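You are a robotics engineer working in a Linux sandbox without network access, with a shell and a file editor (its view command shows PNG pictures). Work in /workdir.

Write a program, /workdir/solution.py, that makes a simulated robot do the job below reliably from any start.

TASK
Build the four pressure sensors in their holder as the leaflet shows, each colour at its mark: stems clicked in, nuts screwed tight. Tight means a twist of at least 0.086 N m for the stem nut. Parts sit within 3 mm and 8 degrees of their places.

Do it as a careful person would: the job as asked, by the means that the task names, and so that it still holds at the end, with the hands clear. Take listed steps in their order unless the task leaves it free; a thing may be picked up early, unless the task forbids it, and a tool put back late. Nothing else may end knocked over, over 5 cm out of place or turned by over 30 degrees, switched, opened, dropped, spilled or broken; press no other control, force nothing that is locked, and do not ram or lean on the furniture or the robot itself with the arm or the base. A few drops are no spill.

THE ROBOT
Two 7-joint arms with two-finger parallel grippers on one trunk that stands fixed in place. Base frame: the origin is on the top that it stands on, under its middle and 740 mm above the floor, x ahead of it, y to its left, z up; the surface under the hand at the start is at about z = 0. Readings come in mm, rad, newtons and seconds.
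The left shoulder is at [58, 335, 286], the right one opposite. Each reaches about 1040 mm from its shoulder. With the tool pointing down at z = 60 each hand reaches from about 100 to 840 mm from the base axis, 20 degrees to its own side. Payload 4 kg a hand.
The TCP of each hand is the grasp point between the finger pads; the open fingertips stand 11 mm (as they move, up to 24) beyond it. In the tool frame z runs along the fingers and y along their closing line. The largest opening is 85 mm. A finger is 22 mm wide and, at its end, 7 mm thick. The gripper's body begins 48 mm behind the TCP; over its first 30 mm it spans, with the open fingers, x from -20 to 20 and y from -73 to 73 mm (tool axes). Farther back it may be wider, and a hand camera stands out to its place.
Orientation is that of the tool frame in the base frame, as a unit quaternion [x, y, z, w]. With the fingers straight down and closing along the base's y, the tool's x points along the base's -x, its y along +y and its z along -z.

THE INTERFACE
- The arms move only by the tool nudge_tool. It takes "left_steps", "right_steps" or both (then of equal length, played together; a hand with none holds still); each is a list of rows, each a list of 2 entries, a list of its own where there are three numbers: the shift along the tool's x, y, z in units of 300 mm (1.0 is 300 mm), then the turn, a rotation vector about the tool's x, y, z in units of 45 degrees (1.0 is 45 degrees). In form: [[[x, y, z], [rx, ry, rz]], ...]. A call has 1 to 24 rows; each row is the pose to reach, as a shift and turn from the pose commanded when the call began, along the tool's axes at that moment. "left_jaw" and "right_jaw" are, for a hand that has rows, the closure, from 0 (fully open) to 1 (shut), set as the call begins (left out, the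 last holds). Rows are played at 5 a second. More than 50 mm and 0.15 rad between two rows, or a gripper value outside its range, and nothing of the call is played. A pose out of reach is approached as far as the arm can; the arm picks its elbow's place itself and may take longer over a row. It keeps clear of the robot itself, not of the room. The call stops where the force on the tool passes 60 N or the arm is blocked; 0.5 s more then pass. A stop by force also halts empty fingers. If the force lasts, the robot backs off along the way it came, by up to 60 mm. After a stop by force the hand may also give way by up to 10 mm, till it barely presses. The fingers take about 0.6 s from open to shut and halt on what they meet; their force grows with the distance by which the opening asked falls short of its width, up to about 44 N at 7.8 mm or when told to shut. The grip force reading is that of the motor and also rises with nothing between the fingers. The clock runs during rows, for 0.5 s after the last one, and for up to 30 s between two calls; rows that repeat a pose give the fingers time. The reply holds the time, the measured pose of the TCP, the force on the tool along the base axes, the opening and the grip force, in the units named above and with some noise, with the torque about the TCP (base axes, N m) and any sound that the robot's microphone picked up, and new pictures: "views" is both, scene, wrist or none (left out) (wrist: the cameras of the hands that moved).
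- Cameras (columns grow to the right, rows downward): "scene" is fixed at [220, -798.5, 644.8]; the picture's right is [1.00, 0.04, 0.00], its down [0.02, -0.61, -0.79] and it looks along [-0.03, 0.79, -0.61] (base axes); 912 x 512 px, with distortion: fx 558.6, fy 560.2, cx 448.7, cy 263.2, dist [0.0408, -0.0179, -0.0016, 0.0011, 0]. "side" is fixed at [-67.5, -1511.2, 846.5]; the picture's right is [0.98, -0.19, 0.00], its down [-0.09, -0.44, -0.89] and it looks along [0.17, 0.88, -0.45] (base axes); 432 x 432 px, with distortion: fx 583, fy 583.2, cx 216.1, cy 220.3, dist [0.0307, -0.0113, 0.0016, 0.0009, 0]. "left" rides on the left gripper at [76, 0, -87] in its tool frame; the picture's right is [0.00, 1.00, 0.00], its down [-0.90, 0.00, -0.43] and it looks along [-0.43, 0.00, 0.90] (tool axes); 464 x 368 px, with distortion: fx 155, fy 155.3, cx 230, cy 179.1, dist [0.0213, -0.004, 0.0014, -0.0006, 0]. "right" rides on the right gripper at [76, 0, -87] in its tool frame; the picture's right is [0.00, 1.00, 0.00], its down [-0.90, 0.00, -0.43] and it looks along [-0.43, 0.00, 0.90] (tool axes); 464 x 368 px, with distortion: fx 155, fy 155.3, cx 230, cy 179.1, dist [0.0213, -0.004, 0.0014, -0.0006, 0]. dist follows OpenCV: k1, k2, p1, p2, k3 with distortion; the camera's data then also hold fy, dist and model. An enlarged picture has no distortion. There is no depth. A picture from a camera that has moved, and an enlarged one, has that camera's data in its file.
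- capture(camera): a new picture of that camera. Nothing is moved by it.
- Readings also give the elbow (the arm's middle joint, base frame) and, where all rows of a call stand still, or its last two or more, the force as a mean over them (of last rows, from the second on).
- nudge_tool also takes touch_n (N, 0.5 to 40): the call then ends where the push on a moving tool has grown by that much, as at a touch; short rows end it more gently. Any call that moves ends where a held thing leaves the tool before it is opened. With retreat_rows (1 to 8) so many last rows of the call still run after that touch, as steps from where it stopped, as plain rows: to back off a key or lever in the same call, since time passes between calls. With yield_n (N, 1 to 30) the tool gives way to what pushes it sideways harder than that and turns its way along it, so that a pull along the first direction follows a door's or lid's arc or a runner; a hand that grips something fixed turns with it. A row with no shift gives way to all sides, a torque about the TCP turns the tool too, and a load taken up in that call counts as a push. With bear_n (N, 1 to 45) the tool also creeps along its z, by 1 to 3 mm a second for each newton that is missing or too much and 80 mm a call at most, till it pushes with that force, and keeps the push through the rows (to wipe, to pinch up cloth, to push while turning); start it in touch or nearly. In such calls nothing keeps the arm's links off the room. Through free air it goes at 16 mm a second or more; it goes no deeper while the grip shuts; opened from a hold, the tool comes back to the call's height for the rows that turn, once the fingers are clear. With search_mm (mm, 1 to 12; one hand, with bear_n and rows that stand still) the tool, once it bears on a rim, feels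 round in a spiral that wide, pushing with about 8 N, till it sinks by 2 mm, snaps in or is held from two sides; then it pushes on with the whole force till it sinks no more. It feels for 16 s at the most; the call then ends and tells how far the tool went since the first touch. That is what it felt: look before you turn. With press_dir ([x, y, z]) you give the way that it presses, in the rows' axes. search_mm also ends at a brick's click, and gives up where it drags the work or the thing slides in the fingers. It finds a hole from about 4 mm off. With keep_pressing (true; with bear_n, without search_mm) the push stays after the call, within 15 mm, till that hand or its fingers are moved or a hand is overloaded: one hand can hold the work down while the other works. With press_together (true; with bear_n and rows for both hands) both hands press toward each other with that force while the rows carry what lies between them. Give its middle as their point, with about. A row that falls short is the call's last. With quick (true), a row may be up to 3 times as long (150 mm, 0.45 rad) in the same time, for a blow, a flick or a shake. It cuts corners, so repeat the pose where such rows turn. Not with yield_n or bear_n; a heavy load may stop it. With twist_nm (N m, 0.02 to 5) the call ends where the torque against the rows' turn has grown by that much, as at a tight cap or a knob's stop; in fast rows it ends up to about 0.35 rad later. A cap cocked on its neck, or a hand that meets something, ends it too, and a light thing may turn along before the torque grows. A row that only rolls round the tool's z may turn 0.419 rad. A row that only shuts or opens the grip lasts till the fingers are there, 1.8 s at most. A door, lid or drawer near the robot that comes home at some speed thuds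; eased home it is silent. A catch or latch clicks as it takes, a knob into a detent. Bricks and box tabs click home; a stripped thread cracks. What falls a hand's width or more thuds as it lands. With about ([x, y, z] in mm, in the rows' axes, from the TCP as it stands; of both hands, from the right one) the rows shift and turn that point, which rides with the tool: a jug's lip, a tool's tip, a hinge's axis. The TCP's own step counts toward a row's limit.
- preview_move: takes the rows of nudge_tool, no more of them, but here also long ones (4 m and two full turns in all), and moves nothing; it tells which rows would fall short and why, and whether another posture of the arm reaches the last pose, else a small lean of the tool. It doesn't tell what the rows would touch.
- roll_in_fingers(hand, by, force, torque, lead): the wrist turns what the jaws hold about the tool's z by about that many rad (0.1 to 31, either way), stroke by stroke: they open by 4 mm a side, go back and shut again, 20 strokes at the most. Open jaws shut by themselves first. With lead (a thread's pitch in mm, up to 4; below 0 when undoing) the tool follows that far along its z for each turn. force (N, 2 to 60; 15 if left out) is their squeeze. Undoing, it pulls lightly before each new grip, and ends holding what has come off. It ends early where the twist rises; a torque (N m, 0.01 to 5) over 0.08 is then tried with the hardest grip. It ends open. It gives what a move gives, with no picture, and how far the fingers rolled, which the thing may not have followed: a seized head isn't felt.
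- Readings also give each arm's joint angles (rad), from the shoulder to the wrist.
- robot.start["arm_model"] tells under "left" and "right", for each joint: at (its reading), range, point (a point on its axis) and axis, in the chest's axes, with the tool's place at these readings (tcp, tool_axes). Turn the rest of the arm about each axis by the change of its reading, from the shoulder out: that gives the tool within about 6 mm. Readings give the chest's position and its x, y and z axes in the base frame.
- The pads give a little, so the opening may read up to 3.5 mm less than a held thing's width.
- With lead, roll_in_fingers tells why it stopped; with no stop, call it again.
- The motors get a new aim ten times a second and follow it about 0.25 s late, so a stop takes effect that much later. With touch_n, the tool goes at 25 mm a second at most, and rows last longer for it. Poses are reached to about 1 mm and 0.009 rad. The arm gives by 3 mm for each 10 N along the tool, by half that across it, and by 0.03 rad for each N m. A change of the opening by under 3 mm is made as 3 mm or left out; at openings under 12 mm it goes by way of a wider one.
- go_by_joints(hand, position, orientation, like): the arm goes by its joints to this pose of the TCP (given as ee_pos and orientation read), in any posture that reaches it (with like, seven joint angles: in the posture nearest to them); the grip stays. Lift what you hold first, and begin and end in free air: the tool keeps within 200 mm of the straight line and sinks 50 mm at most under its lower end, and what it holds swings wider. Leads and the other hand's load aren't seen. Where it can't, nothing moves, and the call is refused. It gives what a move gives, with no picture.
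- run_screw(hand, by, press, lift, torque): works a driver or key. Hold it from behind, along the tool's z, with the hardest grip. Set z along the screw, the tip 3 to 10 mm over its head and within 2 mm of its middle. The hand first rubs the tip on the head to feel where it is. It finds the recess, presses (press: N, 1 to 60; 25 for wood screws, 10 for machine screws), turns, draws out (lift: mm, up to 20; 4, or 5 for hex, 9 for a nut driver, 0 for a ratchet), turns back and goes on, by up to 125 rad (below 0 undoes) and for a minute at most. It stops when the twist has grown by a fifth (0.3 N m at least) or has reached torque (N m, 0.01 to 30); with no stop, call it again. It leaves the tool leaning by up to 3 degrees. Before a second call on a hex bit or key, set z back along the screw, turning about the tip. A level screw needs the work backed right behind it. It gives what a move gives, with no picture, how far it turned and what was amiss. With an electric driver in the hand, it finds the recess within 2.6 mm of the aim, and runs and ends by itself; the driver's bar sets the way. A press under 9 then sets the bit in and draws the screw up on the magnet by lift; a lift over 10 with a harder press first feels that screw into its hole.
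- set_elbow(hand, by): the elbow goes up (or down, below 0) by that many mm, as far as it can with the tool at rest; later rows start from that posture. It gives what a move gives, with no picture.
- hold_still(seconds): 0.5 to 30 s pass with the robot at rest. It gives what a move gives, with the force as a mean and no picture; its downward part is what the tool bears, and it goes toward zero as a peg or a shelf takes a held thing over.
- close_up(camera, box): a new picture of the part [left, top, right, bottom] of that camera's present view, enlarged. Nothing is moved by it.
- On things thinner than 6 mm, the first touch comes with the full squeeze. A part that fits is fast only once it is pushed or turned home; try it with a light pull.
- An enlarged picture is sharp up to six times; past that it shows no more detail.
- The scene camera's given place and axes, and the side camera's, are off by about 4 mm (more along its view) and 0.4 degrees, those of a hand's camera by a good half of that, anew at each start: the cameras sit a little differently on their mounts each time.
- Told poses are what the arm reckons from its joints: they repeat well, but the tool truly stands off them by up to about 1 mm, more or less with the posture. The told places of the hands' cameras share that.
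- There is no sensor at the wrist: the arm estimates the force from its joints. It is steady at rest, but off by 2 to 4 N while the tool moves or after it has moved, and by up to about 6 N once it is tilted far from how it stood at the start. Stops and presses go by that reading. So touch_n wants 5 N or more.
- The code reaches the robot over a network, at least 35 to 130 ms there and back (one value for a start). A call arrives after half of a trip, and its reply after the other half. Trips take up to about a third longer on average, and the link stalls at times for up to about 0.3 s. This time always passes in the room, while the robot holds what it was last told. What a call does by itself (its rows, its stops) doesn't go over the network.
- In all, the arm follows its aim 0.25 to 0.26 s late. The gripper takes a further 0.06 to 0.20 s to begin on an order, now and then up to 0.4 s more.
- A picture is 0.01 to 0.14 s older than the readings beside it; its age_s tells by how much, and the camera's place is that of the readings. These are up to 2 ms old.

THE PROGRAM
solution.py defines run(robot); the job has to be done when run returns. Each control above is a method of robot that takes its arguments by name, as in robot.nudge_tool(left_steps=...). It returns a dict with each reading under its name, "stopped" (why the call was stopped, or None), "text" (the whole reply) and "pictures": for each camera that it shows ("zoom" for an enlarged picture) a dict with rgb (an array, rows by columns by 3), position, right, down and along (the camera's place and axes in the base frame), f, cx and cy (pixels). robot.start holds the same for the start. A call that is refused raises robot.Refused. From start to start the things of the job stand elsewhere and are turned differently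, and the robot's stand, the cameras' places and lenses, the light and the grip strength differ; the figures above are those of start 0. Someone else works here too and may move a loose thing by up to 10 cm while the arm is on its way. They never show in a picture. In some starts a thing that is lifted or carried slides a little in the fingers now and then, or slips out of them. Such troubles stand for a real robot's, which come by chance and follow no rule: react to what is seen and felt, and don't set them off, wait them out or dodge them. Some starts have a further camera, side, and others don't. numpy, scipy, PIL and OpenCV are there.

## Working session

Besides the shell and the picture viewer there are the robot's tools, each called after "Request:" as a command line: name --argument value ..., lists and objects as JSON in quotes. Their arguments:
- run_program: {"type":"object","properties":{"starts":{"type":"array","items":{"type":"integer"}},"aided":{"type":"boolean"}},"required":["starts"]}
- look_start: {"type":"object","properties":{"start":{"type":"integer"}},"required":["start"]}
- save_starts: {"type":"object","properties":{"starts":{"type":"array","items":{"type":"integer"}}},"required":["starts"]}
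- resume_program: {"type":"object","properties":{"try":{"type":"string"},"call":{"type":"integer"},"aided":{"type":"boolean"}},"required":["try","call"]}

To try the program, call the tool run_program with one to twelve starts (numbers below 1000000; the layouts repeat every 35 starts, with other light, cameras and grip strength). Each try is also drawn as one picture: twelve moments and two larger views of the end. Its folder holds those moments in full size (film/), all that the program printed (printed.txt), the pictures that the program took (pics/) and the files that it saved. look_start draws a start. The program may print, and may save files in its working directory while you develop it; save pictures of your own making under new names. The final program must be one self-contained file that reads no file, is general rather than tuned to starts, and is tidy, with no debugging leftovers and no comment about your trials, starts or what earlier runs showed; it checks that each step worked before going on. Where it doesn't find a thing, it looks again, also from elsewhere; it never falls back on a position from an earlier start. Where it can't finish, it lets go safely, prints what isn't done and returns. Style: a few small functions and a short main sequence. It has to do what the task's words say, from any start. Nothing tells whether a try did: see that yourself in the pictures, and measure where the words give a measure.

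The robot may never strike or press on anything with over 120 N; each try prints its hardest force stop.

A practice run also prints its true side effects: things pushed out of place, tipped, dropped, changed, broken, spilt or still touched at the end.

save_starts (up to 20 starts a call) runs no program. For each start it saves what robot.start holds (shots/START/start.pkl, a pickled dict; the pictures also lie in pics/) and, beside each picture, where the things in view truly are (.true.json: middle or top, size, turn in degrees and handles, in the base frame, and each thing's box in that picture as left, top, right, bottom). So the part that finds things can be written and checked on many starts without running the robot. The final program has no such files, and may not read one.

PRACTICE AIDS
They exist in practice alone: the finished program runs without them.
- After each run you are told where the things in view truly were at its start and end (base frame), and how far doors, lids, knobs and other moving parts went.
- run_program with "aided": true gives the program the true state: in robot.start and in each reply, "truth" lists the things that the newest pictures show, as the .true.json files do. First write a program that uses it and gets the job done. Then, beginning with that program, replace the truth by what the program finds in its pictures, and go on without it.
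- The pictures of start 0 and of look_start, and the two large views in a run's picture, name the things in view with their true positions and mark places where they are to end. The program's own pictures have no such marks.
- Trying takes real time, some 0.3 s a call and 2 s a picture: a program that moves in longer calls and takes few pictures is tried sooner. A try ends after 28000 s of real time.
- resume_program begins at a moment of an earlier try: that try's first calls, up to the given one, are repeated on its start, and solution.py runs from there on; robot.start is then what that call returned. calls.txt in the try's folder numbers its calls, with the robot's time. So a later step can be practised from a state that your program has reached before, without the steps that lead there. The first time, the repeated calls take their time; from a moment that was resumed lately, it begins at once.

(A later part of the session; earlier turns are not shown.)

Request:
run_program --starts '[0,1,2,3,4,5,6,7,8,9,10,11]' --aided true

```text
start 0: the program ran to its end; ended at 26 s after 34 calls; force stops 0; side effects: none; picture: runs/013_start0/film.png
truly, at the start (base frame, mm): wheel sensor middle [261.0, 247.0, 9.0], turned 101.0 degrees; rubber grommet middle [398.0, 352.0, 5.0], turned -69.0 degrees; wheel sensor middle [154.0, 293.0, 9.0], turned 151.0 degrees; rubber grommet middle [254.0, 164.0, 5.0], turned -142.0 degrees; wheel sensor middle [395.0, 164.0, 9.0], turned 168.0 degrees; rubber grommet middle [178.0, -84.0, 5.0], turned 42.0 degrees; wheel sensor middle [382.0, 245.0, 9.0], turned 98.0 degrees; rubber grommet middle [403.0, -37.0, 5.0], turned -147.0 degrees; sensor stem middle [354.0, -312.0, 6.0], turned -159.0 degrees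; stem nut middle [149.0, -172.0, 11.0], turned 149.0 degrees; sensor stem middle [388.0, -321.0, 6.0], turned 82.0 degrees; stem nut middle [239.0, -194.0, 11.0], turned 24.0 degrees; sensor stem middle [386.0, -142.0, 11.0], turned -41.0 degrees; stem nut middle [238.0, -381.0, 11.0], turned -50.0 degrees; sensor stem middle [277.0, -300.0, 6.0], turned -15.0 degrees; stem nut middle [257.0, -39.0, 11.0], turned -93.0 degrees
truly, at the end (base frame, mm): wheel sensor middle [261.0, 247.0, 9.0], turned 101.0 degrees; rubber grommet middle [398.0, 352.0, 5.0], turned -69.0 degrees; wheel sensor middle [154.0, 293.0, 9.0], turned 151.0 degrees; rubber grommet middle [254.0, 164.0, 5.0], turned -142.0 degrees; wheel sensor middle [395.0, 164.0, 9.0], turned 168.0 degrees; rubber grommet middle [178.0, -84.0, 5.0], turned 42.0 degrees; wheel sensor middle [382.0, 245.0, 9.0], turned 98.0 degrees; rubber grommet middle [403.0, -37.0, 5.0], turned -147.0 degrees; sensor stem middle [354.0, -312.0, 6.0], turned -159.0 degrees; stem nut middle [149.0, -172.0, 11.0], turned 149.0 degrees; sensor stem middle [388.0, -321.0, 6.0], turned 82.0 degrees; stem nut middle [239.0, -194.0, 11.0], turned 24.0 degrees; sensor stem middle [386.0, -142.0, 11.0], turned -41.0 degrees; stem nut middle [238.0, -381.0, 11.0], turned -50.0 degrees; sensor stem middle [277.0, -300.0, 6.0], turned -15.0 degrees; stem nut middle [257.0, -39.0, 11.0], turned -93.0 degrees

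start 1: the program ran to its end; ended at 28 s after 34 calls; force stops 0; side effects: none; picture: runs/013_start1/film.png
truly, at the start (base frame, mm): wheel sensor middle [363.0, 218.0, 9.0], turned 131.0 degrees; rubber grommet middle [228.0, -122.0, 5.0], turned 26.0 degrees; wheel sensor middle [268.0, 245.0, 9.0], turned 28.0 degrees; rubber grommet middle [512.0, 46.0, 5.0], turned -162.0 degrees; wheel sensor middle [450.0, 118.0, 9.0], turned 22.0 degrees; rubber grommet middle [138.0, 33.0, 5.0], turned 92.0 degrees; wheel sensor middle [439.0, 252.0, 9.0], turned 10.0 degrees; rubber grommet middle [457.0, -305.0, 5.0], turned 141.0 degrees; sensor stem middle [406.0, -354.0, 6.0], turned 171.0 degrees; stem nut middle [149.0, -185.0, 11.0], turned 101.0 degrees; sensor stem middle [345.0, -417.0, 6.0], turned -92.0 degrees; stem nut middle [272.0, -309.0, 11.0], turned -137.0 degrees; sensor stem middle [468.0, -233.0, 6.0], turned -30.0 degrees; stem nut middle [366.0, -479.0, 11.0], turned 168.0 degrees; sensor stem middle [454.0, -264.0, 6.0], turned 177.0 degrees; stem nut middle [200.0, -171.0, 11.0], turned 19.0 degrees
truly, at the end (base frame, mm): wheel sensor middle [363.0, 218.0, 9.0], turned 131.0 degrees; rubber grommet middle [228.0, -122.0, 5.0], turned 26.0 degrees; wheel sensor middle [268.0, 245.0, 9.0], turned 28.0 degrees; rubber grommet middle [512.0, 46.0, 5.0], turned -162.0 degrees; wheel sensor middle [450.0, 118.0, 9.0], turned 22.0 degrees; rubber grommet middle [138.0, 33.0, 5.0], turned 92.0 degrees; wheel sensor middle [439.0, 252.0, 9.0], turned 10.0 degrees; rubber grommet middle [457.0, -305.0, 5.0], turned 141.0 degrees; sensor stem middle [406.0, -354.0, 6.0], turned 171.0 degrees; stem nut middle [149.0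, -185.0, 11.0], turned 101.0 degrees; sensor stem middle [345.0, -417.0, 6.0], turned -92.0 degrees; stem nut middle [272.0, -309.0, 11.0], turned -137.0 degrees; sensor stem middle [468.0, -233.0, 6.0], turned -30.0 degrees; stem nut middle [366.0, -479.0, 11.0], turned 168.0 degrees; sensor stem middle [454.0, -264.0, 6.0], turned 177.0 degrees; stem nut middle [200.0, -171.0, 11.0], turned 19.0 degrees

start 2: the program ran to its end; ended at 30 s after 46 calls; force stops 0; side effects: none; picture: runs/013_start2/film.png
truly, at the start (base frame, mm): wheel sensor middle [333.0, -26.0, 9.0], turned 173.0 degrees; rubber grommet middle [660.0, -82.0, 5.0], turned -37.0 degrees; wheel sensor middle [144.0, -108.0, 9.0], turned -72.0 degrees; rubber grommet middle [490.0, -101.0, 5.0], turned -157.0 degrees; wheel sensor middle [275.0, 57.0, 9.0], turned 12.0 degrees; rubber grommet middle [577.0, -135.0, 5.0], turned 0.0 degrees; wheel sensor middle [205.0, 164.0, 9.0], turned -1.0 degrees; rubber grommet middle [462.0, 96.0, 5.0], turned -122.0 degrees; sensor stem middle [874.0, 114.0, 6.0], turned -101.0 degrees; stem nut middle [706.0, 83.0, 11.0], turned -19.0 degrees; sensor stem middle [946.0, 37.0, 6.0], turned 35.0 degrees; stem nut middle [786.0, -199.0, 11.0], turned 14.0 degrees; sensor stem middle [696.0, 8.0, 14.0], turned -17.0 degrees; stem nut middle [787.0, -115.0, 11.0], turned -158.0 degrees; sensor stem middle [789.0, 96.0, 6.0], turned 152.0 degrees; stem nut middle [708.0, -159.0, 11.0], turned -19.0 degrees
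truly, at the end (base frame, mm): wheel sensor middle [333.0, -26.0, 9.0], turned 173.0 degrees; rubber grommet middle [660.0, -82.0, 5.0], turned -37.0 degrees; wheel sensor middle [144.0, -108.0, 9.0], turned -72.0 degrees; rubber grommet middle [490.0, -101.0, 5.0], turned -157.0 degrees; wheel sensor middle [275.0, 57.0, 9.0], turned 12.0 degrees; rubber grommet middle [577.0, -135.0, 5.0], turned 0.0 degrees; wheel sensor middle [205.0, 164.0, 9.0], turned -1.0 degrees; rubber grommet middle [462.0, 96.0, 5.0], turned -122.0 degrees; sensor stem middle [874.0, 114.0, 6.0], turned -101.0 degrees; stem nut middle [706.0, 83.0, 11.0], turned -19.0 degrees; sensor stem middle [946.0, 37.0, 6.0], turned 35.0 degrees; stem nut middle [786.0, -199.0, 11.0], turned 14.0 degrees; sensor stem middle [696.0, 8.0, 14.0], turned -17.0 degrees; stem nut middle [787.0, -115.0, 11.0], turned -158.0 degrees; sensor stem middle [789.0, 96.0, 6.0], turned 152.0 degrees; stem nut middle [708.0, -159.0, 11.0], turned -19.0 degrees

start 3: the program ran to its end; ended at 25 s after 34 calls; force stops 0; side effects: none; picture: runs/013_start3/film.png
truly, at the start (base frame, mm): wheel sensor middle [212.0, 173.0, 9.0], turned 169.0 degrees; rubber grommet middle [293.0, -257.0, 5.0], turned -169.0 degrees; wheel sensor middle [287.0, 317.0, 9.0], turned -98.0 degrees; rubber grommet middle [202.0, 63.0, 5.0], turned 31.0 degrees; wheel sensor middle [284.0, -8.0, 9.0], turned -79.0 degrees; rubber grommet middle [503.0, 13.0, 5.0], turned -18.0 degrees; wheel sensor middle [451.0, 301.0, 9.0], turned 50.0 degrees; rubber grommet middle [257.0, -74.0, 5.0], turned -159.0 degrees; sensor stem middle [456.0, -376.0, 6.0], turned -16.0 degrees; stem nut middle [285.0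, -320.0, 11.0], turned -133.0 degrees; sensor stem middle [438.0, -448.0, 6.0], turned -51.0 degrees; stem nut middle [295.0, -438.0, 11.0], turned 37.0 degrees; sensor stem middle [412.0, -261.0, 11.0], turned -48.0 degrees; stem nut middle [421.0, -521.0, 11.0], turned -69.0 degrees; sensor stem middle [473.0, -325.0, 6.0], turned -87.0 degrees; stem nut middle [197.0, -130.0, 11.0], turned -167.0 degrees
truly, at the end (base frame, mm): wheel sensor middle [212.0, 173.0, 9.0], turned 169.0 degrees; rubber grommet middle [293.0, -257.0, 5.0], turned -169.0 degrees; wheel sensor middle [287.0, 317.0, 9.0], turned -98.0 degrees; rubber grommet middle [202.0, 63.0, 5.0], turned 31.0 degrees; wheel sensor middle [284.0, -8.0, 9.0], turned -79.0 degrees; rubber grommet middle [503.0, 13.0, 5.0], turned -18.0 degrees; wheel sensor middle [451.0, 301.0, 9.0], turned 50.0 degrees; rubber grommet middle [257.0, -74.0, 5.0], turned -159.0 degrees; sensor stem middle [456.0, -376.0, 6.0], turned -16.0 degrees; stem nut middle [285.0, -320.0, 11.0], turned -133.0 degrees; sensor stem middle [438.0, -448.0, 6.0], turned -51.0 degrees; stem nut middle [295.0, -438.0, 11.0], turned 37.0 degrees; sensor stem middle [412.0, -261.0, 11.0], turned -48.0 degrees; stem nut middle [421.0, -521.0, 11.0], turned -69.0 degrees; sensor stem middle [473.0, -325.0, 6.0], turned -87.0 degrees; stem nut middle [197.0, -130.0, 11.0], turned -167.0 degrees

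start 4: the program ran to its end; ended at 24 s after 34 calls; force stops 0; side effects: none; picture: runs/013_start4/film.png
truly, at the start (base frame, mm): wheel sensor middle [261.0, 227.0, 9.0], turned -127.0 degrees; rubber grommet middle [304.0, 62.0, 5.0], turned 44.0 degrees; wheel sensor middle [398.0, 355.0, 9.0], turned 63.0 degrees; rubber grommet middle [468.0, 33.0, 5.0], turned 176.0 degrees; wheel sensor middle [464.0, 138.0, 9.0], turned 33.0 degrees; rubber grommet middle [480.0, 78.0, 5.0], turned -46.0 degrees; wheel sensor middle [530.0, 303.0, 9.0], turned 105.0 degrees; rubber grommet middle [463.0, -146.0, 5.0], turned -169.0 degrees; sensor stem middle [450.0, -378.0, 6.0], turned -105.0 degrees; stem nut middle [248.0, -364.0, 11.0], turned -62.0 degrees; sensor stem middle [496.0, -416.0, 6.0], turned 8.0 degrees; stem nut middle [198.0, -209.0, 11.0], turned -59.0 degrees; sensor stem middle [399.0, -222.0, 6.0], turned -110.0 degrees; stem nut middle [277.0, -310.0, 11.0], turned 22.0 degrees; sensor stem middle [450.0, -336.0, 6.0], turned -53.0 degrees; stem nut middle [233.0, -140.0, 11.0], turned 1.0 degrees
truly, at the end (base frame, mm): wheel sensor middle [261.0, 227.0, 9.0], turned -127.0 degrees; rubber grommet middle [304.0, 62.0, 5.0], turned 44.0 degrees; wheel sensor middle [398.0, 355.0, 9.0], turned 63.0 degrees; rubber grommet middle [468.0, 33.0, 5.0], turned 176.0 degrees; wheel sensor middle [464.0, 138.0, 9.0], turned 33.0 degrees; rubber grommet middle [480.0, 78.0, 5.0], turned -46.0 degrees; wheel sensor middle [530.0, 303.0, 9.0], turned 105.0 degrees; rubber grommet middle [463.0, -146.0, 5.0], turned -169.0 degrees; sensor stem middle [450.0, -378.0, 6.0], turned -105.0 degrees; stem nut middle [248.0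, -364.0, 11.0], turned -62.0 degrees; sensor stem middle [496.0, -416.0, 6.0], turned 8.0 degrees; stem nut middle [198.0, -209.0, 11.0], turned -59.0 degrees; sensor stem middle [399.0, -222.0, 6.0], turned -110.0 degrees; stem nut middle [277.0, -310.0, 11.0], turned 22.0 degrees; sensor stem middle [450.0, -336.0, 6.0], turned -53.0 degrees; stem nut middle [233.0, -140.0, 11.0], turned 1.0 degrees

start 5: the program ran to its end; ended at 24 s after 34 calls; force stops 0; side effects: none; picture: runs/013_start5/film.png
truly, at the start (base frame, mm): wheel sensor middle [315.0, 321.0, 9.0], turned -59.0 degrees; rubber grommet middle [443.0, 98.0, 5.0], turned 92.0 degrees; wheel sensor middle [232.0, 419.0, 9.0], turned 125.0 degrees; rubber grommet middle [296.0, 71.0, 5.0], turned 41.0 degrees; wheel sensor middle [428.0, 327.0, 9.0], turned -33.0 degrees; rubber grommet middle [427.0, -218.0, 5.0], turned 11.0 degrees; wheel sensor middle [318.0, 495.0, 9.0], turned -38.0 degrees; rubber grommet middle [248.0, 17.0, 5.0], turned -115.0 degrees; sensor stem middle [406.0, -264.0, 6.0], turned -122.0 degrees; stem nut middle [178.0, -102.0, 11.0], turned 119.0 degrees; sensor stem middle [435.0, -305.0, 6.0], turned -93.0 degrees; stem nut middle [230.0, -192.0, 11.0], turned -154.0 degrees; sensor stem middle [449.0, -149.0, 6.0], turned -26.0 degrees; stem nut middle [219.0, -263.0, 11.0], turned -22.0 degrees; sensor stem middle [362.0, -204.0, 34.0], turned -89.0 degrees; stem nut middle [222.0, -55.0, 11.0], turned -120.0 degrees
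truly, at the end (base frame, mm): wheel sensor middle [315.0, 321.0, 9.0], turned -59.0 degrees; rubber grommet middle [443.0, 98.0, 5.0], turned 92.0 degrees; wheel sensor middle [232.0, 419.0, 9.0], turned 125.0 degrees; rubber grommet middle [296.0, 71.0, 5.0], turned 41.0 degrees; wheel sensor middle [428.0, 327.0, 9.0], turned -33.0 degrees; rubber grommet middle [427.0, -218.0, 5.0], turned 11.0 degrees; wheel sensor middle [318.0, 495.0, 9.0], turned -38.0 degrees; rubber grommet middle [248.0, 17.0, 5.0], turned -115.0 degrees; sensor stem middle [406.0, -264.0, 6.0], turned -122.0 degrees; stem nut middle [178.0, -102.0, 11.0], turned 119.0 degrees; sensor stem middle [435.0, -305.0, 6.0], turned -93.0 degrees; stem nut middle [230.0, -192.0, 11.0], turned -154.0 degrees; sensor stem middle [449.0, -149.0, 6.0], turned -26.0 degrees; stem nut middle [219.0, -263.0, 11.0], turned -22.0 degrees; sensor stem middle [362.0, -204.0, 34.0], turned -89.0 degrees; stem nut middle [222.0, -55.0, 11.0], turned -120.0 degrees

start 6: the program ran to its end; ended at 28 s after 34 calls; force stops 0; side effects: none; picture: runs/013_start6/film.png
truly, at the start (base frame, mm): wheel sensor middle [248.0, 260.0, 9.0], turned 99.0 degrees; rubber grommet middle [206.0, -72.0, 5.0], turned -78.0 degrees; wheel sensor middle [155.0, 422.0, 9.0], turned -94.0 degrees; rubber grommet middle [136.0, 106.0, 5.0], turned 140.0 degrees; wheel sensor middle [228.0, 324.0, 9.0], turned -68.0 degrees; rubber grommet middle [60.0, -81.0, 5.0], turned 98.0 degrees; wheel sensor middle [336.0, 443.0, 9.0], turned -12.0 degrees; rubber grommet middle [72.0, 202.0, 5.0], turned 144.0 degrees; sensor stem middle [305.0, -281.0, 34.0], turned -119.0 degrees; stem nut middle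 [90.0, -132.0, 11.0], turned 42.0 degrees; sensor stem middle [221.0, -307.0, 6.0], turned -107.0 degrees; stem nut middle [154.0, -167.0, 11.0], turned -126.0 degrees; sensor stem middle [322.0, -188.0, 6.0], turned -40.0 degrees; stem nut middle [136.0, -313.0, 11.0], turned 12.0 degrees; sensor stem middle [225.0, -227.0, 6.0], turned 11.0 degrees; stem nut middle [160.0, -5.0, 11.0], turned -31.0 degrees
truly, at the end (base frame, mm): wheel sensor middle [248.0, 260.0, 9.0], turned 99.0 degrees; rubber grommet middle [206.0, -72.0, 5.0], turned -78.0 degrees; wheel sensor middle [155.0, 422.0, 9.0], turned -94.0 degrees; rubber grommet middle [136.0, 106.0, 5.0], turned 140.0 degrees; wheel sensor middle [228.0, 324.0, 9.0], turned -68.0 degrees; rubber grommet middle [60.0, -81.0, 5.0], turned 98.0 degrees; wheel sensor middle [336.0, 443.0, 9.0], turned -12.0 degrees; rubber grommet middle [72.0, 202.0, 5.0], turned 144.0 degrees; sensor stem middle [305.0, -281.0, 34.0], turned -119.0 degrees; stem nut middle [90.0, -132.0, 11.0], turned 42.0 degrees; sensor stem middle [221.0, -307.0, 6.0], turned -107.0 degrees; stem nut middle [154.0, -167.0, 11.0], turned -126.0 degrees; sensor stem middle [322.0, -188.0, 6.0], turned -40.0 degrees; stem nut middle [136.0, -313.0, 11.0], turned 12.0 degrees; sensor stem middle [225.0, -227.0, 6.0], turned 11.0 degrees; stem nut middle [160.0, -5.0, 11.0], turned -31.0 degrees

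start 7: the program ran to its end; ended at 26 s after 34 calls; force stops 0; side effects: none; picture: runs/013_start7/film.png
truly, at the start (base frame, mm): wheel sensor middle [314.0, 259.0, 9.0], turned 153.0 degrees; rubber grommet middle [309.0, -4.0, 5.0], turned 165.0 degrees; wheel sensor middle [166.0, 343.0, 9.0], turned 149.0 degrees; rubber grommet middle [204.0, 12.0, 5.0], turned -173.0 degrees; wheel sensor middle [450.0, 232.0, 9.0], turned -76.0 degrees; rubber grommet middle [301.0, -122.0, 5.0], turned 14.0 degrees; wheel sensor middle [476.0, 299.0, 9.0], turned 5.0 degrees; rubber grommet middle [472.0, 151.0, 5.0], turned 60.0 degrees; sensor stem middle [327.0, -291.0, 6.0], turned -41.0 degrees; stem nut middle [192.0, -149.0, 11.0], turned 54.0 degrees; sensor stem middle [408.0, -330.0, 6.0], turned -20.0 degrees; stem nut middle [230.0, -239.0, 11.0], turned 0.0 degrees; sensor stem middle [384.0, -133.0, 14.0], turned -71.0 degrees; stem nut middle [264.0, -316.0, 11.0], turned -130.0 degrees; sensor stem middle [400.0, -167.0, 6.0], turned -120.0 degrees; stem nut middle [136.0, -25.0, 11.0], turned -62.0 degrees
truly, at the end (base frame, mm): wheel sensor middle [314.0, 259.0, 9.0], turned 153.0 degrees; rubber grommet middle [309.0, -4.0, 5.0], turned 165.0 degrees; wheel sensor middle [166.0, 343.0, 9.0], turned 149.0 degrees; rubber grommet middle [204.0, 12.0, 5.0], turned -173.0 degrees; wheel sensor middle [450.0, 232.0, 9.0], turned -76.0 degrees; rubber grommet middle [301.0, -122.0, 5.0], turned 14.0 degrees; wheel sensor middle [476.0, 299.0, 9.0], turned 5.0 degrees; rubber grommet middle [472.0, 151.0, 5.0], turned 60.0 degrees; sensor stem middle [327.0, -291.0, 6.0], turned -41.0 degrees; stem nut middle [192.0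, -149.0, 11.0], turned 54.0 degrees; sensor stem middle [408.0, -330.0, 6.0], turned -20.0 degrees; stem nut middle [230.0, -239.0, 11.0], turned 0.0 degrees; sensor stem middle [384.0, -133.0, 14.0], turned -71.0 degrees; stem nut middle [264.0, -316.0, 11.0], turned -130.0 degrees; sensor stem middle [400.0, -167.0, 6.0], turned -120.0 degrees; stem nut middle [136.0, -25.0, 11.0], turned -62.0 degrees

start 8: the program ran to its end; ended at 27 s after 34 calls; force stops 0; side effects: none; picture: runs/013_start8/film.png
truly, at the start (base frame, mm): wheel sensor middle [247.0, 181.0, 9.0], turned -174.0 degrees; rubber grommet middle [401.0, 134.0, 5.0], turned -68.0 degrees; wheel sensor middle [151.0, 149.0, 9.0], turned 124.0 degrees; rubber grommet middle [198.0, -106.0, 5.0], turned -1.0 degrees; wheel sensor middle [271.0, 92.0, 9.0], turned -173.0 degrees; rubber grommet middle [465.0, -233.0, 5.0], turned -92.0 degrees; wheel sensor middle [407.0, 210.0, 9.0], turned -108.0 degrees; rubber grommet middle [213.0, -22.0, 5.0], turned 124.0 degrees; sensor stem middle [405.0, -405.0, 6.0], turned -71.0 degrees; stem nut middle [196.0, -277.0, 11.0], turned -113.0 degrees; sensor stem middle [441.0, -451.0, 6.0], turned -41.0 degrees; stem nut middle [266.0, -249.0, 11.0], turned 12.0 degrees; sensor stem middle [269.0, -154.0, 6.0], turned 143.0 degrees; stem nut middle [272.0, -389.0, 11.0], turned -75.0 degrees; sensor stem middle [344.0, -337.0, 6.0], turned 5.0 degrees; stem nut middle [151.0, -250.0, 11.0], turned -1.0 degrees
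truly, at the end (base frame, mm): wheel sensor middle [247.0, 181.0, 9.0], turned -174.0 degrees; rubber grommet middle [401.0, 134.0, 5.0], turned -68.0 degrees; wheel sensor middle [151.0, 149.0, 9.0], turned 124.0 degrees; rubber grommet middle [198.0, -106.0, 5.0], turned -1.0 degrees; wheel sensor middle [271.0, 92.0, 9.0], turned -173.0 degrees; rubber grommet middle [465.0, -233.0, 5.0], turned -92.0 degrees; wheel sensor middle [407.0, 210.0, 9.0], turned -108.0 degrees; rubber grommet middle [213.0, -22.0, 5.0], turned 124.0 degrees; sensor stem middle [405.0, -405.0, 6.0], turned -71.0 degrees; stem nut middle [196.0, -277.0, 11.0], turned -113.0 degrees; sensor stem middle [441.0, -451.0, 6.0], turned -41.0 degrees; stem nut middle [266.0, -249.0, 11.0], turned 12.0 degrees; sensor stem middle [269.0, -154.0, 6.0], turned 143.0 degrees; stem nut middle [272.0, -389.0, 11.0], turned -75.0 degrees; sensor stem middle [344.0, -337.0, 6.0], turned 5.0 degrees; stem nut middle [151.0, -250.0, 11.0], turned -1.0 degrees

start 9: the program ran to its end; ended at 25 s after 34 calls; force stops 0; side effects: none; picture: runs/013_start9/film.png
truly, at the start (base frame, mm): wheel sensor middle [186.0, 114.0, 9.0], turned -115.0 degrees; rubber grommet middle [90.0, 70.0, 5.0], turned -62.0 degrees; wheel sensor middle [343.0, 368.0, 9.0], turned 103.0 degrees; rubber grommet middle [519.0, -230.0, 5.0], turned -134.0 degrees; wheel sensor middle [378.0, 122.0, 9.0], turned -144.0 degrees; rubber grommet middle [323.0, 132.0, 5.0], turned -144.0 degrees; wheel sensor middle [345.0, 289.0, 9.0], turned -177.0 degrees; rubber grommet middle [308.0, -422.0, 5.0], turned -128.0 degrees; sensor stem middle [418.0, -406.0, 6.0], turned -134.0 degrees; stem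 nut middle [294.0, -308.0, 11.0], turned -138.0 degrees; sensor stem middle [407.0, -464.0, 6.0], turned -150.0 degrees; stem nut middle [219.0, -344.0, 11.0], turned -150.0 degrees; sensor stem middle [422.0, -242.0, 13.0], turned 143.0 degrees; stem nut middle [262.0, -363.0, 11.0], turned -62.0 degrees; sensor stem middle [405.0, -345.0, 6.0], turned 14.0 degrees; stem nut middle [300.0, -238.0, 11.0], turned 74.0 degrees
truly, at the end (base frame, mm): wheel sensor middle [186.0, 114.0, 9.0], turned -115.0 degrees; rubber grommet middle [90.0, 70.0, 5.0], turned -62.0 degrees; wheel sensor middle [343.0, 368.0, 9.0], turned 103.0 degrees; rubber grommet middle [519.0, -230.0, 5.0], turned -134.0 degrees; wheel sensor middle [378.0, 122.0, 9.0], turned -144.0 degrees; rubber grommet middle [323.0, 132.0, 5.0], turned -144.0 degrees; wheel sensor middle [345.0, 289.0, 9.0], turned -177.0 degrees; rubber grommet middle [308.0, -422.0, 5.0], turned -128.0 degrees; sensor stem middle [418.0, -406.0, 6.0], turned -134.0 degrees; stem nut middle [294.0, -308.0, 11.0], turned -138.0 degrees; sensor stem middle [407.0, -464.0, 6.0], turned -150.0 degrees; stem nut middle [219.0, -344.0, 11.0], turned -150.0 degrees; sensor stem middle [422.0, -242.0, 13.0], turned 143.0 degrees; stem nut middle [262.0, -363.0, 11.0], turned -62.0 degrees; sensor stem middle [405.0, -345.0, 6.0], turned 14.0 degrees; stem nut middle [300.0, -238.0, 11.0], turned 74.0 degrees

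start 10: the program ran to its end; ended at 25 s after 34 calls; force stops 0; side effects: none; picture: runs/013_start10/film.png
truly, at the start (base frame, mm): wheel sensor middle [205.0, 92.0, 9.0], turned -89.0 degrees; rubber grommet middle [362.0, 93.0, 5.0], turned -154.0 degrees; wheel sensor middle [349.0, 208.0, 9.0], turned -175.0 degrees; rubber grommet middle [450.0, -60.0, 5.0], turned -99.0 degrees; wheel sensor middle [447.0, 47.0, 9.0], turned -1.0 degrees; rubber grommet middle [292.0, -318.0, 5.0], turned 48.0 degrees; wheel sensor middle [482.0, 191.0, 9.0], turned -113.0 degrees; rubber grommet middle [217.0, -279.0, 5.0], turned -96.0 degrees; sensor stem middle [336.0, -426.0, 6.0], turned -154.0 degrees; stem nut middle [307.0, -398.0, 11.0], turned -173.0 degrees; sensor stem middle [386.0, -480.0, 34.0], turned -95.0 degrees; stem nut middle [195.0, -458.0, 11.0], turned -29.0 degrees; sensor stem middle [292.0, -233.0, 6.0], turned 2.0 degrees; stem nut middle [330.0, -510.0, 11.0], turned -19.0 degrees; sensor stem middle [358.0, -384.0, 6.0], turned -161.0 degrees; stem nut middle [120.0, -254.0, 11.0], turned 134.0 degrees
truly, at the end (base frame, mm): wheel sensor middle [205.0, 92.0, 9.0], turned -89.0 degrees; rubber grommet middle [362.0, 93.0, 5.0], turned -154.0 degrees; wheel sensor middle [349.0, 208.0, 9.0], turned -175.0 degrees; rubber grommet middle [450.0, -60.0, 5.0], turned -99.0 degrees; wheel sensor middle [447.0, 47.0, 9.0], turned -1.0 degrees; rubber grommet middle [292.0, -318.0, 5.0], turned 48.0 degrees; wheel sensor middle [482.0, 191.0, 9.0], turned -113.0 degrees; rubber grommet middle [217.0, -279.0, 5.0], turned -96.0 degrees; sensor stem middle [336.0, -426.0, 6.0], turned -154.0 degrees; stem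 nut middle [307.0, -398.0, 11.0], turned -173.0 degrees; sensor stem middle [386.0, -480.0, 34.0], turned -95.0 degrees; stem nut middle [195.0, -458.0, 11.0], turned -29.0 degrees; sensor stem middle [292.0, -233.0, 6.0], turned 2.0 degrees; stem nut middle [330.0, -510.0, 11.0], turned -19.0 degrees; sensor stem middle [358.0, -384.0, 6.0], turned -161.0 degrees; stem nut middle [120.0, -254.0, 11.0], turned 134.0 degrees

start 11: the program ran to its end; ended at 25 s after 34 calls; force stops 0; side effects: none; picture: runs/013_start11/film.png
truly, at the start (base frame, mm): wheel sensor middle [274.0, 138.0, 9.0], turned 125.0 degrees; rubber grommet middle [309.0, -26.0, 5.0], turned 36.0 degrees; wheel sensor middle [365.0, 145.0, 9.0], turned 50.0 degrees; rubber grommet middle [281.0, -97.0, 5.0], turned 73.0 degrees; wheel sensor middle [461.0, 44.0, 9.0], turned 122.0 degrees; rubber grommet middle [148.0, -349.0, 5.0], turned 23.0 degrees; wheel sensor middle [370.0, 296.0, 9.0], turned -101.0 degrees; rubber grommet middle [176.0, 114.0, 5.0], turned -127.0 degrees; sensor stem middle [441.0, -397.0, 6.0], turned 176.0 degrees; stem nut middle [294.0, -317.0, 11.0], turned 103.0 degrees; sensor stem middle [330.0, -447.0, 6.0], turned 1.0 degrees; stem nut middle [305.0, -364.0, 11.0], turned 55.0 degrees; sensor stem middle [428.0, -303.0, 34.0], turned -108.0 degrees; stem nut middle [229.0, -488.0, 11.0], turned 103.0 degrees; sensor stem middle [456.0, -361.0, 6.0], turned 23.0 degrees; stem nut middle [200.0, -155.0, 11.0], turned -99.0 degrees
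truly, at the end (base frame, mm): wheel sensor middle [274.0, 138.0, 9.0], turned 125.0 degrees; rubber grommet middle [309.0, -26.0, 5.0], turned 36.0 degrees; wheel sensor middle [365.0, 145.0, 9.0], turned 50.0 degrees; rubber grommet middle [281.0, -97.0, 5.0], turned 73.0 degrees; wheel sensor middle [461.0, 44.0, 9.0], turned 122.0 degrees; rubber grommet middle [148.0, -349.0, 5.0], turned 23.0 degrees; wheel sensor middle [370.0, 296.0, 9.0], turned -101.0 degrees; rubber grommet middle [176.0, 114.0, 5.0], turned -127.0 degrees; sensor stem middle [441.0, -397.0, 6.0], turned 176.0 degrees; stem nut middle [294.0, -317.0, 11.0], turned 103.0 degrees; sensor stem middle [330.0, -447.0, 6.0], turned 1.0 degrees; stem nut middle [305.0, -364.0, 11.0], turned 55.0 degrees; sensor stem middle [428.0, -303.0, 34.0], turned -108.0 degrees; stem nut middle [229.0, -488.0, 11.0], turned 103.0 degrees; sensor stem middle [456.0, -361.0, 6.0], turned 23.0 degrees; stem nut middle [200.0, -155.0, 11.0], turned -99.0 degrees
```

```bash
cd /workdir && ls && cat src/a_geom.py && cat devlib.py && cat exp.py
```

```text
ba.py
devlib.py
exp.py
meas.py
montage.py
pics
plotlay.py
runs
shots
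showlog.py
solution.py
src
start0
tab.py
tmp
import numpy as np
import cv2
from scipy.spatial.transform import Rotation as Rot

UP = np.array([0.0, 0.0, 1.0])


def unit(v):
    v = np.asarray(v, float)
    return v / np.maximum(np.linalg.norm(v, axis=-1, keepdims=True), 1e-9)


def wrap(angle, period=2 * np.pi):
    return (angle + period / 2) % period - period / 2


def turn(axis, angle):
    """Rotation matrix about a unit axis; a stack of them for an array of angles."""
    k = np.cross(np.eye(3), axis)
    angle = np.asarray(angle, float)[..., None, None]
    return np.eye(3) + np.sin(angle) * k + (1 - np.cos(angle)) * (k @ k)


def frame(rotation=np.eye(3), origin=(0, 0, 0)):
    rotation, origin = np.asarray(rotation, float), np.asarray(origin, float)
    out = np.zeros(np.broadcast_shapes(rotation.shape[:-2], origin.shape[:-1]) + (4, 4))
    out[..., :3, :3], out[..., :3, 3], out[..., 3, 3] = rotation, origin, 1
    return out


class Chain:
    """Forward and inverse kinematics of one arm, for stacks of postures and poses."""

    def __init__(self, model, chest):
        self.axes = unit(np.array(model["axis"]) @ chest[:3, :3].T)
        self.points = np.array(model["point"]) @ chest[:3, :3].T + chest[:3, 3]
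        self.tool = chest @ frame(Rot.from_matrix(np.transpose(model["tool_axes"])).as_matrix(), model["tcp"])
        self.limits = np.array(model["range"])
        self.tool, self.points, self.axes = self.forward(-np.array(model["at"]))

    def forward(self, q):
        """The tool's pose, and a point on and the direction of each joint's axis."""
        at, points, axes = frame(origin=np.zeros(q.shape[:-1] + (3,))), [], []
        for i, (point, axis) in enumerate(zip(self.points, self.axes)):
            points.append(at[..., :3, :3] @ point + at[..., :3, 3])
            axes.append(at[..., :3, :3] @ axis)
            rotation = turn(axis, q[..., i])
            at = at @ frame(rotation, point - rotation @ point)
        return at @ self.tool, np.stack(points, -2), np.stack(axes, -2)

    def slack(self, q):
        return np.minimum(q - self.limits[:, 0], self.limits[:, 1] - q)

    def guess(self, poses, swivel):
        """Closed form for the arm without its small link offsets; swivel 0 has the elbow on top."""
        heights, signs = self.points[:, 2], np.sign(self.axes[:, 2] + self.axes[:, 1])
        upper, fore = heights[3] - heights[1], heights[5] - heights[3]
        wrist = poses[:, :3, 3] - (self.tool[2, 3] - heights[5]) * poses[:, :3, 2] - self.points[1]
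        span = np.clip(np.linalg.norm(wrist, axis=1, keepdims=True), upper - fore + 5, upper + fore - 5)
        ahead = unit(wrist)
        aside = unit(np.cross(UP, ahead))
        along = (upper ** 2 - fore ** 2 + span ** 2) / (2 * span)
        out = np.cos(swivel) * np.cross(ahead, aside) + np.sin(swivel) * aside
        elbow = along * ahead + np.sqrt(upper ** 2 - along ** 2) * out
        first, second, hinge = unit(elbow), unit(span * ahead - elbow), np.cross(out, ahead)
        shoulder = np.stack([np.cross(hinge, first), hinge, first], -1)
        hand = np.stack([np.cross(hinge, second), hinge, second], -2) @ poses[:, :3, :3] @ self.tool[:3, :3].T

        def zyz(m):
            return [np.arctan2(m[:, 1, 2], m[:, 0, 2]), np.arccos(np.clip(m[:, 2, 2], -1, 1)),
                    np.arctan2(m[:, 2, 1], -m[:, 2, 0])]

        return np.stack(zyz(shoulder) + [np.arccos(np.sum(first * second, 1))] + zyz(hand), -1) * signs

    def refine(self, poses, q, rounds=5):
        """The postures nearest to q that reach the poses, and which of them do."""
        for _ in range(rounds):
            tool, points, axes = self.forward(q)
            twist = np.cross(tool[:, :3, :3], poses[:, :3, :3], axis=1).sum(2) / 2
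            miss = np.concatenate([poses[:, :3, 3] - tool[:, :3, 3], 300 * twist], 1)
            rates = np.concatenate([np.cross(axes, tool[:, None, :3, 3] - points), 300 * axes], 2)
            step = rates @ np.linalg.solve(rates.transpose(0, 2, 1) @ rates + 20 * np.eye(6), miss[..., None])
            q = q + np.clip(step[..., 0], -0.3, 0.3)
        return q, np.linalg.norm(miss, axis=1) < 1
import numpy as np, pickle, time, os
from scipy.spatial.transform import Rotation as Rot
def down(yaw=0.0, tilt=0.0):
    return Rot.from_euler('z',yaw,degrees=True).as_matrix() @ np.diag([-1.,1,-1]) @ Rot.from_euler('y',tilt,degrees=True).as_matrix()
class Bot:
    def __init__(s, robot):
        s.r=robot; s.last=robot.start; s.log=[]
    def call(s,name,**k):
        t=time.time()
        r=getattr(s.r,name)(**k)
        if 'left_ee_pos' in r: s.last=r
        s.dt=time.time()-t
        return r
    def pose(s,h):
        return np.array(s.last[h+'_ee_pos'],float), Rot.from_quat(s.last[h+'_orientation']).as_matrix()
    def move(s,h,p,R=None,jaw=None,step=45,turn=0.13,hold=0,**k):
        while True:
            p0,R0=s.pose(h); R=R0 if R is None else R
            d=R0.T@(np.array(p,float)-p0); w=Rot.from_matrix(R0.T@R).as_rotvec()
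            n=max(1,int(np.ceil(max(np.linalg.norm(d)/step,np.linalg.norm(w)/turn))))
            m=min(n,24-hold)
            rows=[[list(d*i/n/300),list(w*i/n/(np.pi/4))] for i in list(range(1,m+1))+[m]*hold]
            a={h+'_steps':rows}
            if jaw is not None: a[h+'_jaw']=jaw
            r=s.call('nudge_tool',**a,**k)
            if m==n or r['stopped']: return r
    def zoom(s,h,pt,half,tag=''):
        p,R=s.pose(h)
        c=R.T@(np.array(pt,float)-p)-[76,0,-87]
        a=np.radians(25.5); x=c[1]; y=c@[-np.cos(a),0,-np.sin(a)]; z=c@[-np.sin(a),0,np.cos(a)]
        P=s.r.start['pictures'].get(h,{'f':155,'cx':230,'cy':180})
        u,v=P['cx']+P['f']*x/z,P['cy']+P['f']*y/z; w=max(half*P['f']/z,30.7)
        box=[max(0,u-w*464/368),max(0,v-w),min(464,u+w*464/368),min(368,v+w)]
        r=s.call('close_up',camera=h,box=[int(round(b)) for b in box])
        z=r['pictures']['zoom']; s.log.append(dict(z,hand=h,p=p,R=R,tag=tag,opening=s.last[h+'_opening'],truth=r.get('truth'),q=s.last[h+'_joint angles']))
        return r
    def fixed(s,cam,pt,half,tag='',P=None):
        P=P or s.r.start['pictures'].get(cam) or s.call('capture',camera=cam)['pictures'][cam]
        c=np.array(pt,float)-P['position']; z=c@P['along']; u=P['cx']+P['f']*(c@P['right'])/z; v=P['cy']+P['f']*(c@P['down'])/z
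        H,W=P['rgb'].shape[:2]; w=max(half*P['f']/z,H/12)
        r=s.call('close_up',camera=cam,box=[int(max(0,u-w*W/H)),int(max(0,v-w)),int(min(W,u+w*W/H)),int(min(H,v+w))])
        s.log.append(dict(r['pictures']['zoom'],hand=cam,tag=tag,truth=r.get('truth')))
        return r
    def show(s,h,tag=''):
        r=s.last; print(tag,'t',r['time_s'],'p',r[h+'_ee_pos'],'F',r[h+'_contact_force'],'T',r[h+'_torque'],'open',r[h+'_opening'],r[h+'_grip_force'],'q',r[h+'_joint angles'],'stop',r['stopped'],'dt %.1f'%s.dt)
    def save(s): pickle.dump(s.log,open('log.pkl','wb'))
CAM=np.array([76.,0,-87])
def over(b,h,pt,yaw,height,tilt=0,off=(0,0)):
    R=down(yaw,tilt); p=np.array([pt[0]+off[0],pt[1]+off[1],height])-R@CAM
    r=b.move(h,p,R,hold=1); b.show(h,'over')
def chain(b,h):
    d=b.r.start if 'arm_model' in b.r.start else pickle.load(open('/workdir/shots/0/start.pkl','rb'))
    return Chain(d['arm_model'][h],frame(np.transpose(d['chest axes']),d['chest position']))
def goto(b,h,p,R,sw=None):
    c=chain(b,h); T=frame(R,p)[None]; best=None
    for s in ([0,0.3,-0.3,0.6,-0.6] if sw is None else [sw]):
        g=c.guess(T,s)
        for flip in (0,1):
            g2=g.copy()
            if flip: g2[:,4]=wrap(g2[:,4]+np.pi); g2[:,6]=wrap(g2[:,6]+np.pi); g2[:,5]*=-1
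            q,ok=c.refine(T,g2); sc=min(c.slack(q).min(),0.3)-0.2*abs(s)-0.1*flip
            if ok[0] and (best is None or sc>best[0]): best=(sc,q[0])
    r=b.call('go_by_joints',hand=h,position=list(map(float,p)),orientation=list(Rot.from_matrix(R).as_quat()),like=list(map(float,best[1])))
    pass
    b.call('hold_still',seconds=1.0)
def over(b,h,pt,yaw,height,tilt=0,off=(0,0)):
    R=down(yaw,tilt); p=np.array([pt[0]+off[0],pt[1]+off[1],height])-R@CAM
    goto(b,h,p,R)
def extra(r):
    return [l for l in r['text'].split('\n') if not l.startswith(('left_','right_','chest ','time_s')) and 'joints allow' not in l]
def sh(b,h,tag):
    r=b.last; print(tag,'t',r['time_s'],'p',r[h+'_ee_pos'],'F',r[h+'_contact_force'],'T',r[h+'_torque'],'open',r[h+'_opening'],r[h+'_grip_force'],'|',extra(r),'dt %.1f'%b.dt)
def rel(b,h,d,n=1,hold=0,jaw=None,**k):
    p,R=b.pose(h); d=R.T@np.array(d,float)
    a={h+'_steps':[[list(d*i/n/300),[0,0,0]] for i in list(range(1,n+1))+[n]*hold]}
    if jaw is not None: a[h+'_jaw']=jaw
    return b.call('nudge_tool',**a,**k)
def exact(b,h,p,R=None):
    b.move(h,p,R,hold=3)
    for i in range(3):
        if np.linalg.norm(b.pose(h)[0]-p)<0.25: break
        b.move(h,p,R,hold=3)
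def W(w): return 1-w/85
def near(b,pt,name):
    T=[t for t in b.call('capture',camera='scene')['truth'] if name in t['name']]
    t=min(T,key=lambda t:np.linalg.norm(np.array(t['centre'])-pt)); print('   TRUE',t['name'],t['centre'],t['yaw'],t['tilt'],{k:v for k,v in t.items() if k not in('name','centre','yaw','tilt','box','size')})
def shot(b,h,box,tag):
    r=b.call('close_up',camera=h,box=box); p,R=b.pose(h)
    b.log.append(dict(r['pictures']['zoom'],hand=h,p=p,R=R,tag=tag,opening=b.last[h+'_opening'],truth=r.get('truth'),q=b.last[h+'_joint angles']))
def station(b,h,p,R):
    b.move(h,p,R,hold=3)
    shot(b,h,[0,0,464,368],'wide')
    for l in (97,217):
        for t in (0,88): shot(b,h,[l,t,l+150,t+120],'tile')
def run(robot):
    b=Bot(robot)
    far=max(t['centre'][0] for t in robot.start['truth'])>800
    for h in ('left','right'): b.move(h,[*b.pose(h)[0][:2],350])
    station(b,'left',[310,330,350],down(0))
    station(b,'right',[330,-380,350],down(0))
    station(b,'right',[310,-30,350],down(0))
    for h in ('left','right'):
        for w in (85,45,12):
            rel(b,h,[0,0,0],hold=2,jaw=W(w)); k={85:100,45:62,12:45}[w]; shot(b,h,[232-k,235-int(k*0.8),232+k,235+int(k*0.8)],'pads')
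        rel(b,h,[0,0,0],hold=2,jaw=0)
    if far:
        station(b,'right',[600,-60,350],down(0))
        station(b,'right',[760,-80,300],down(20,-25))
    b.save()
```

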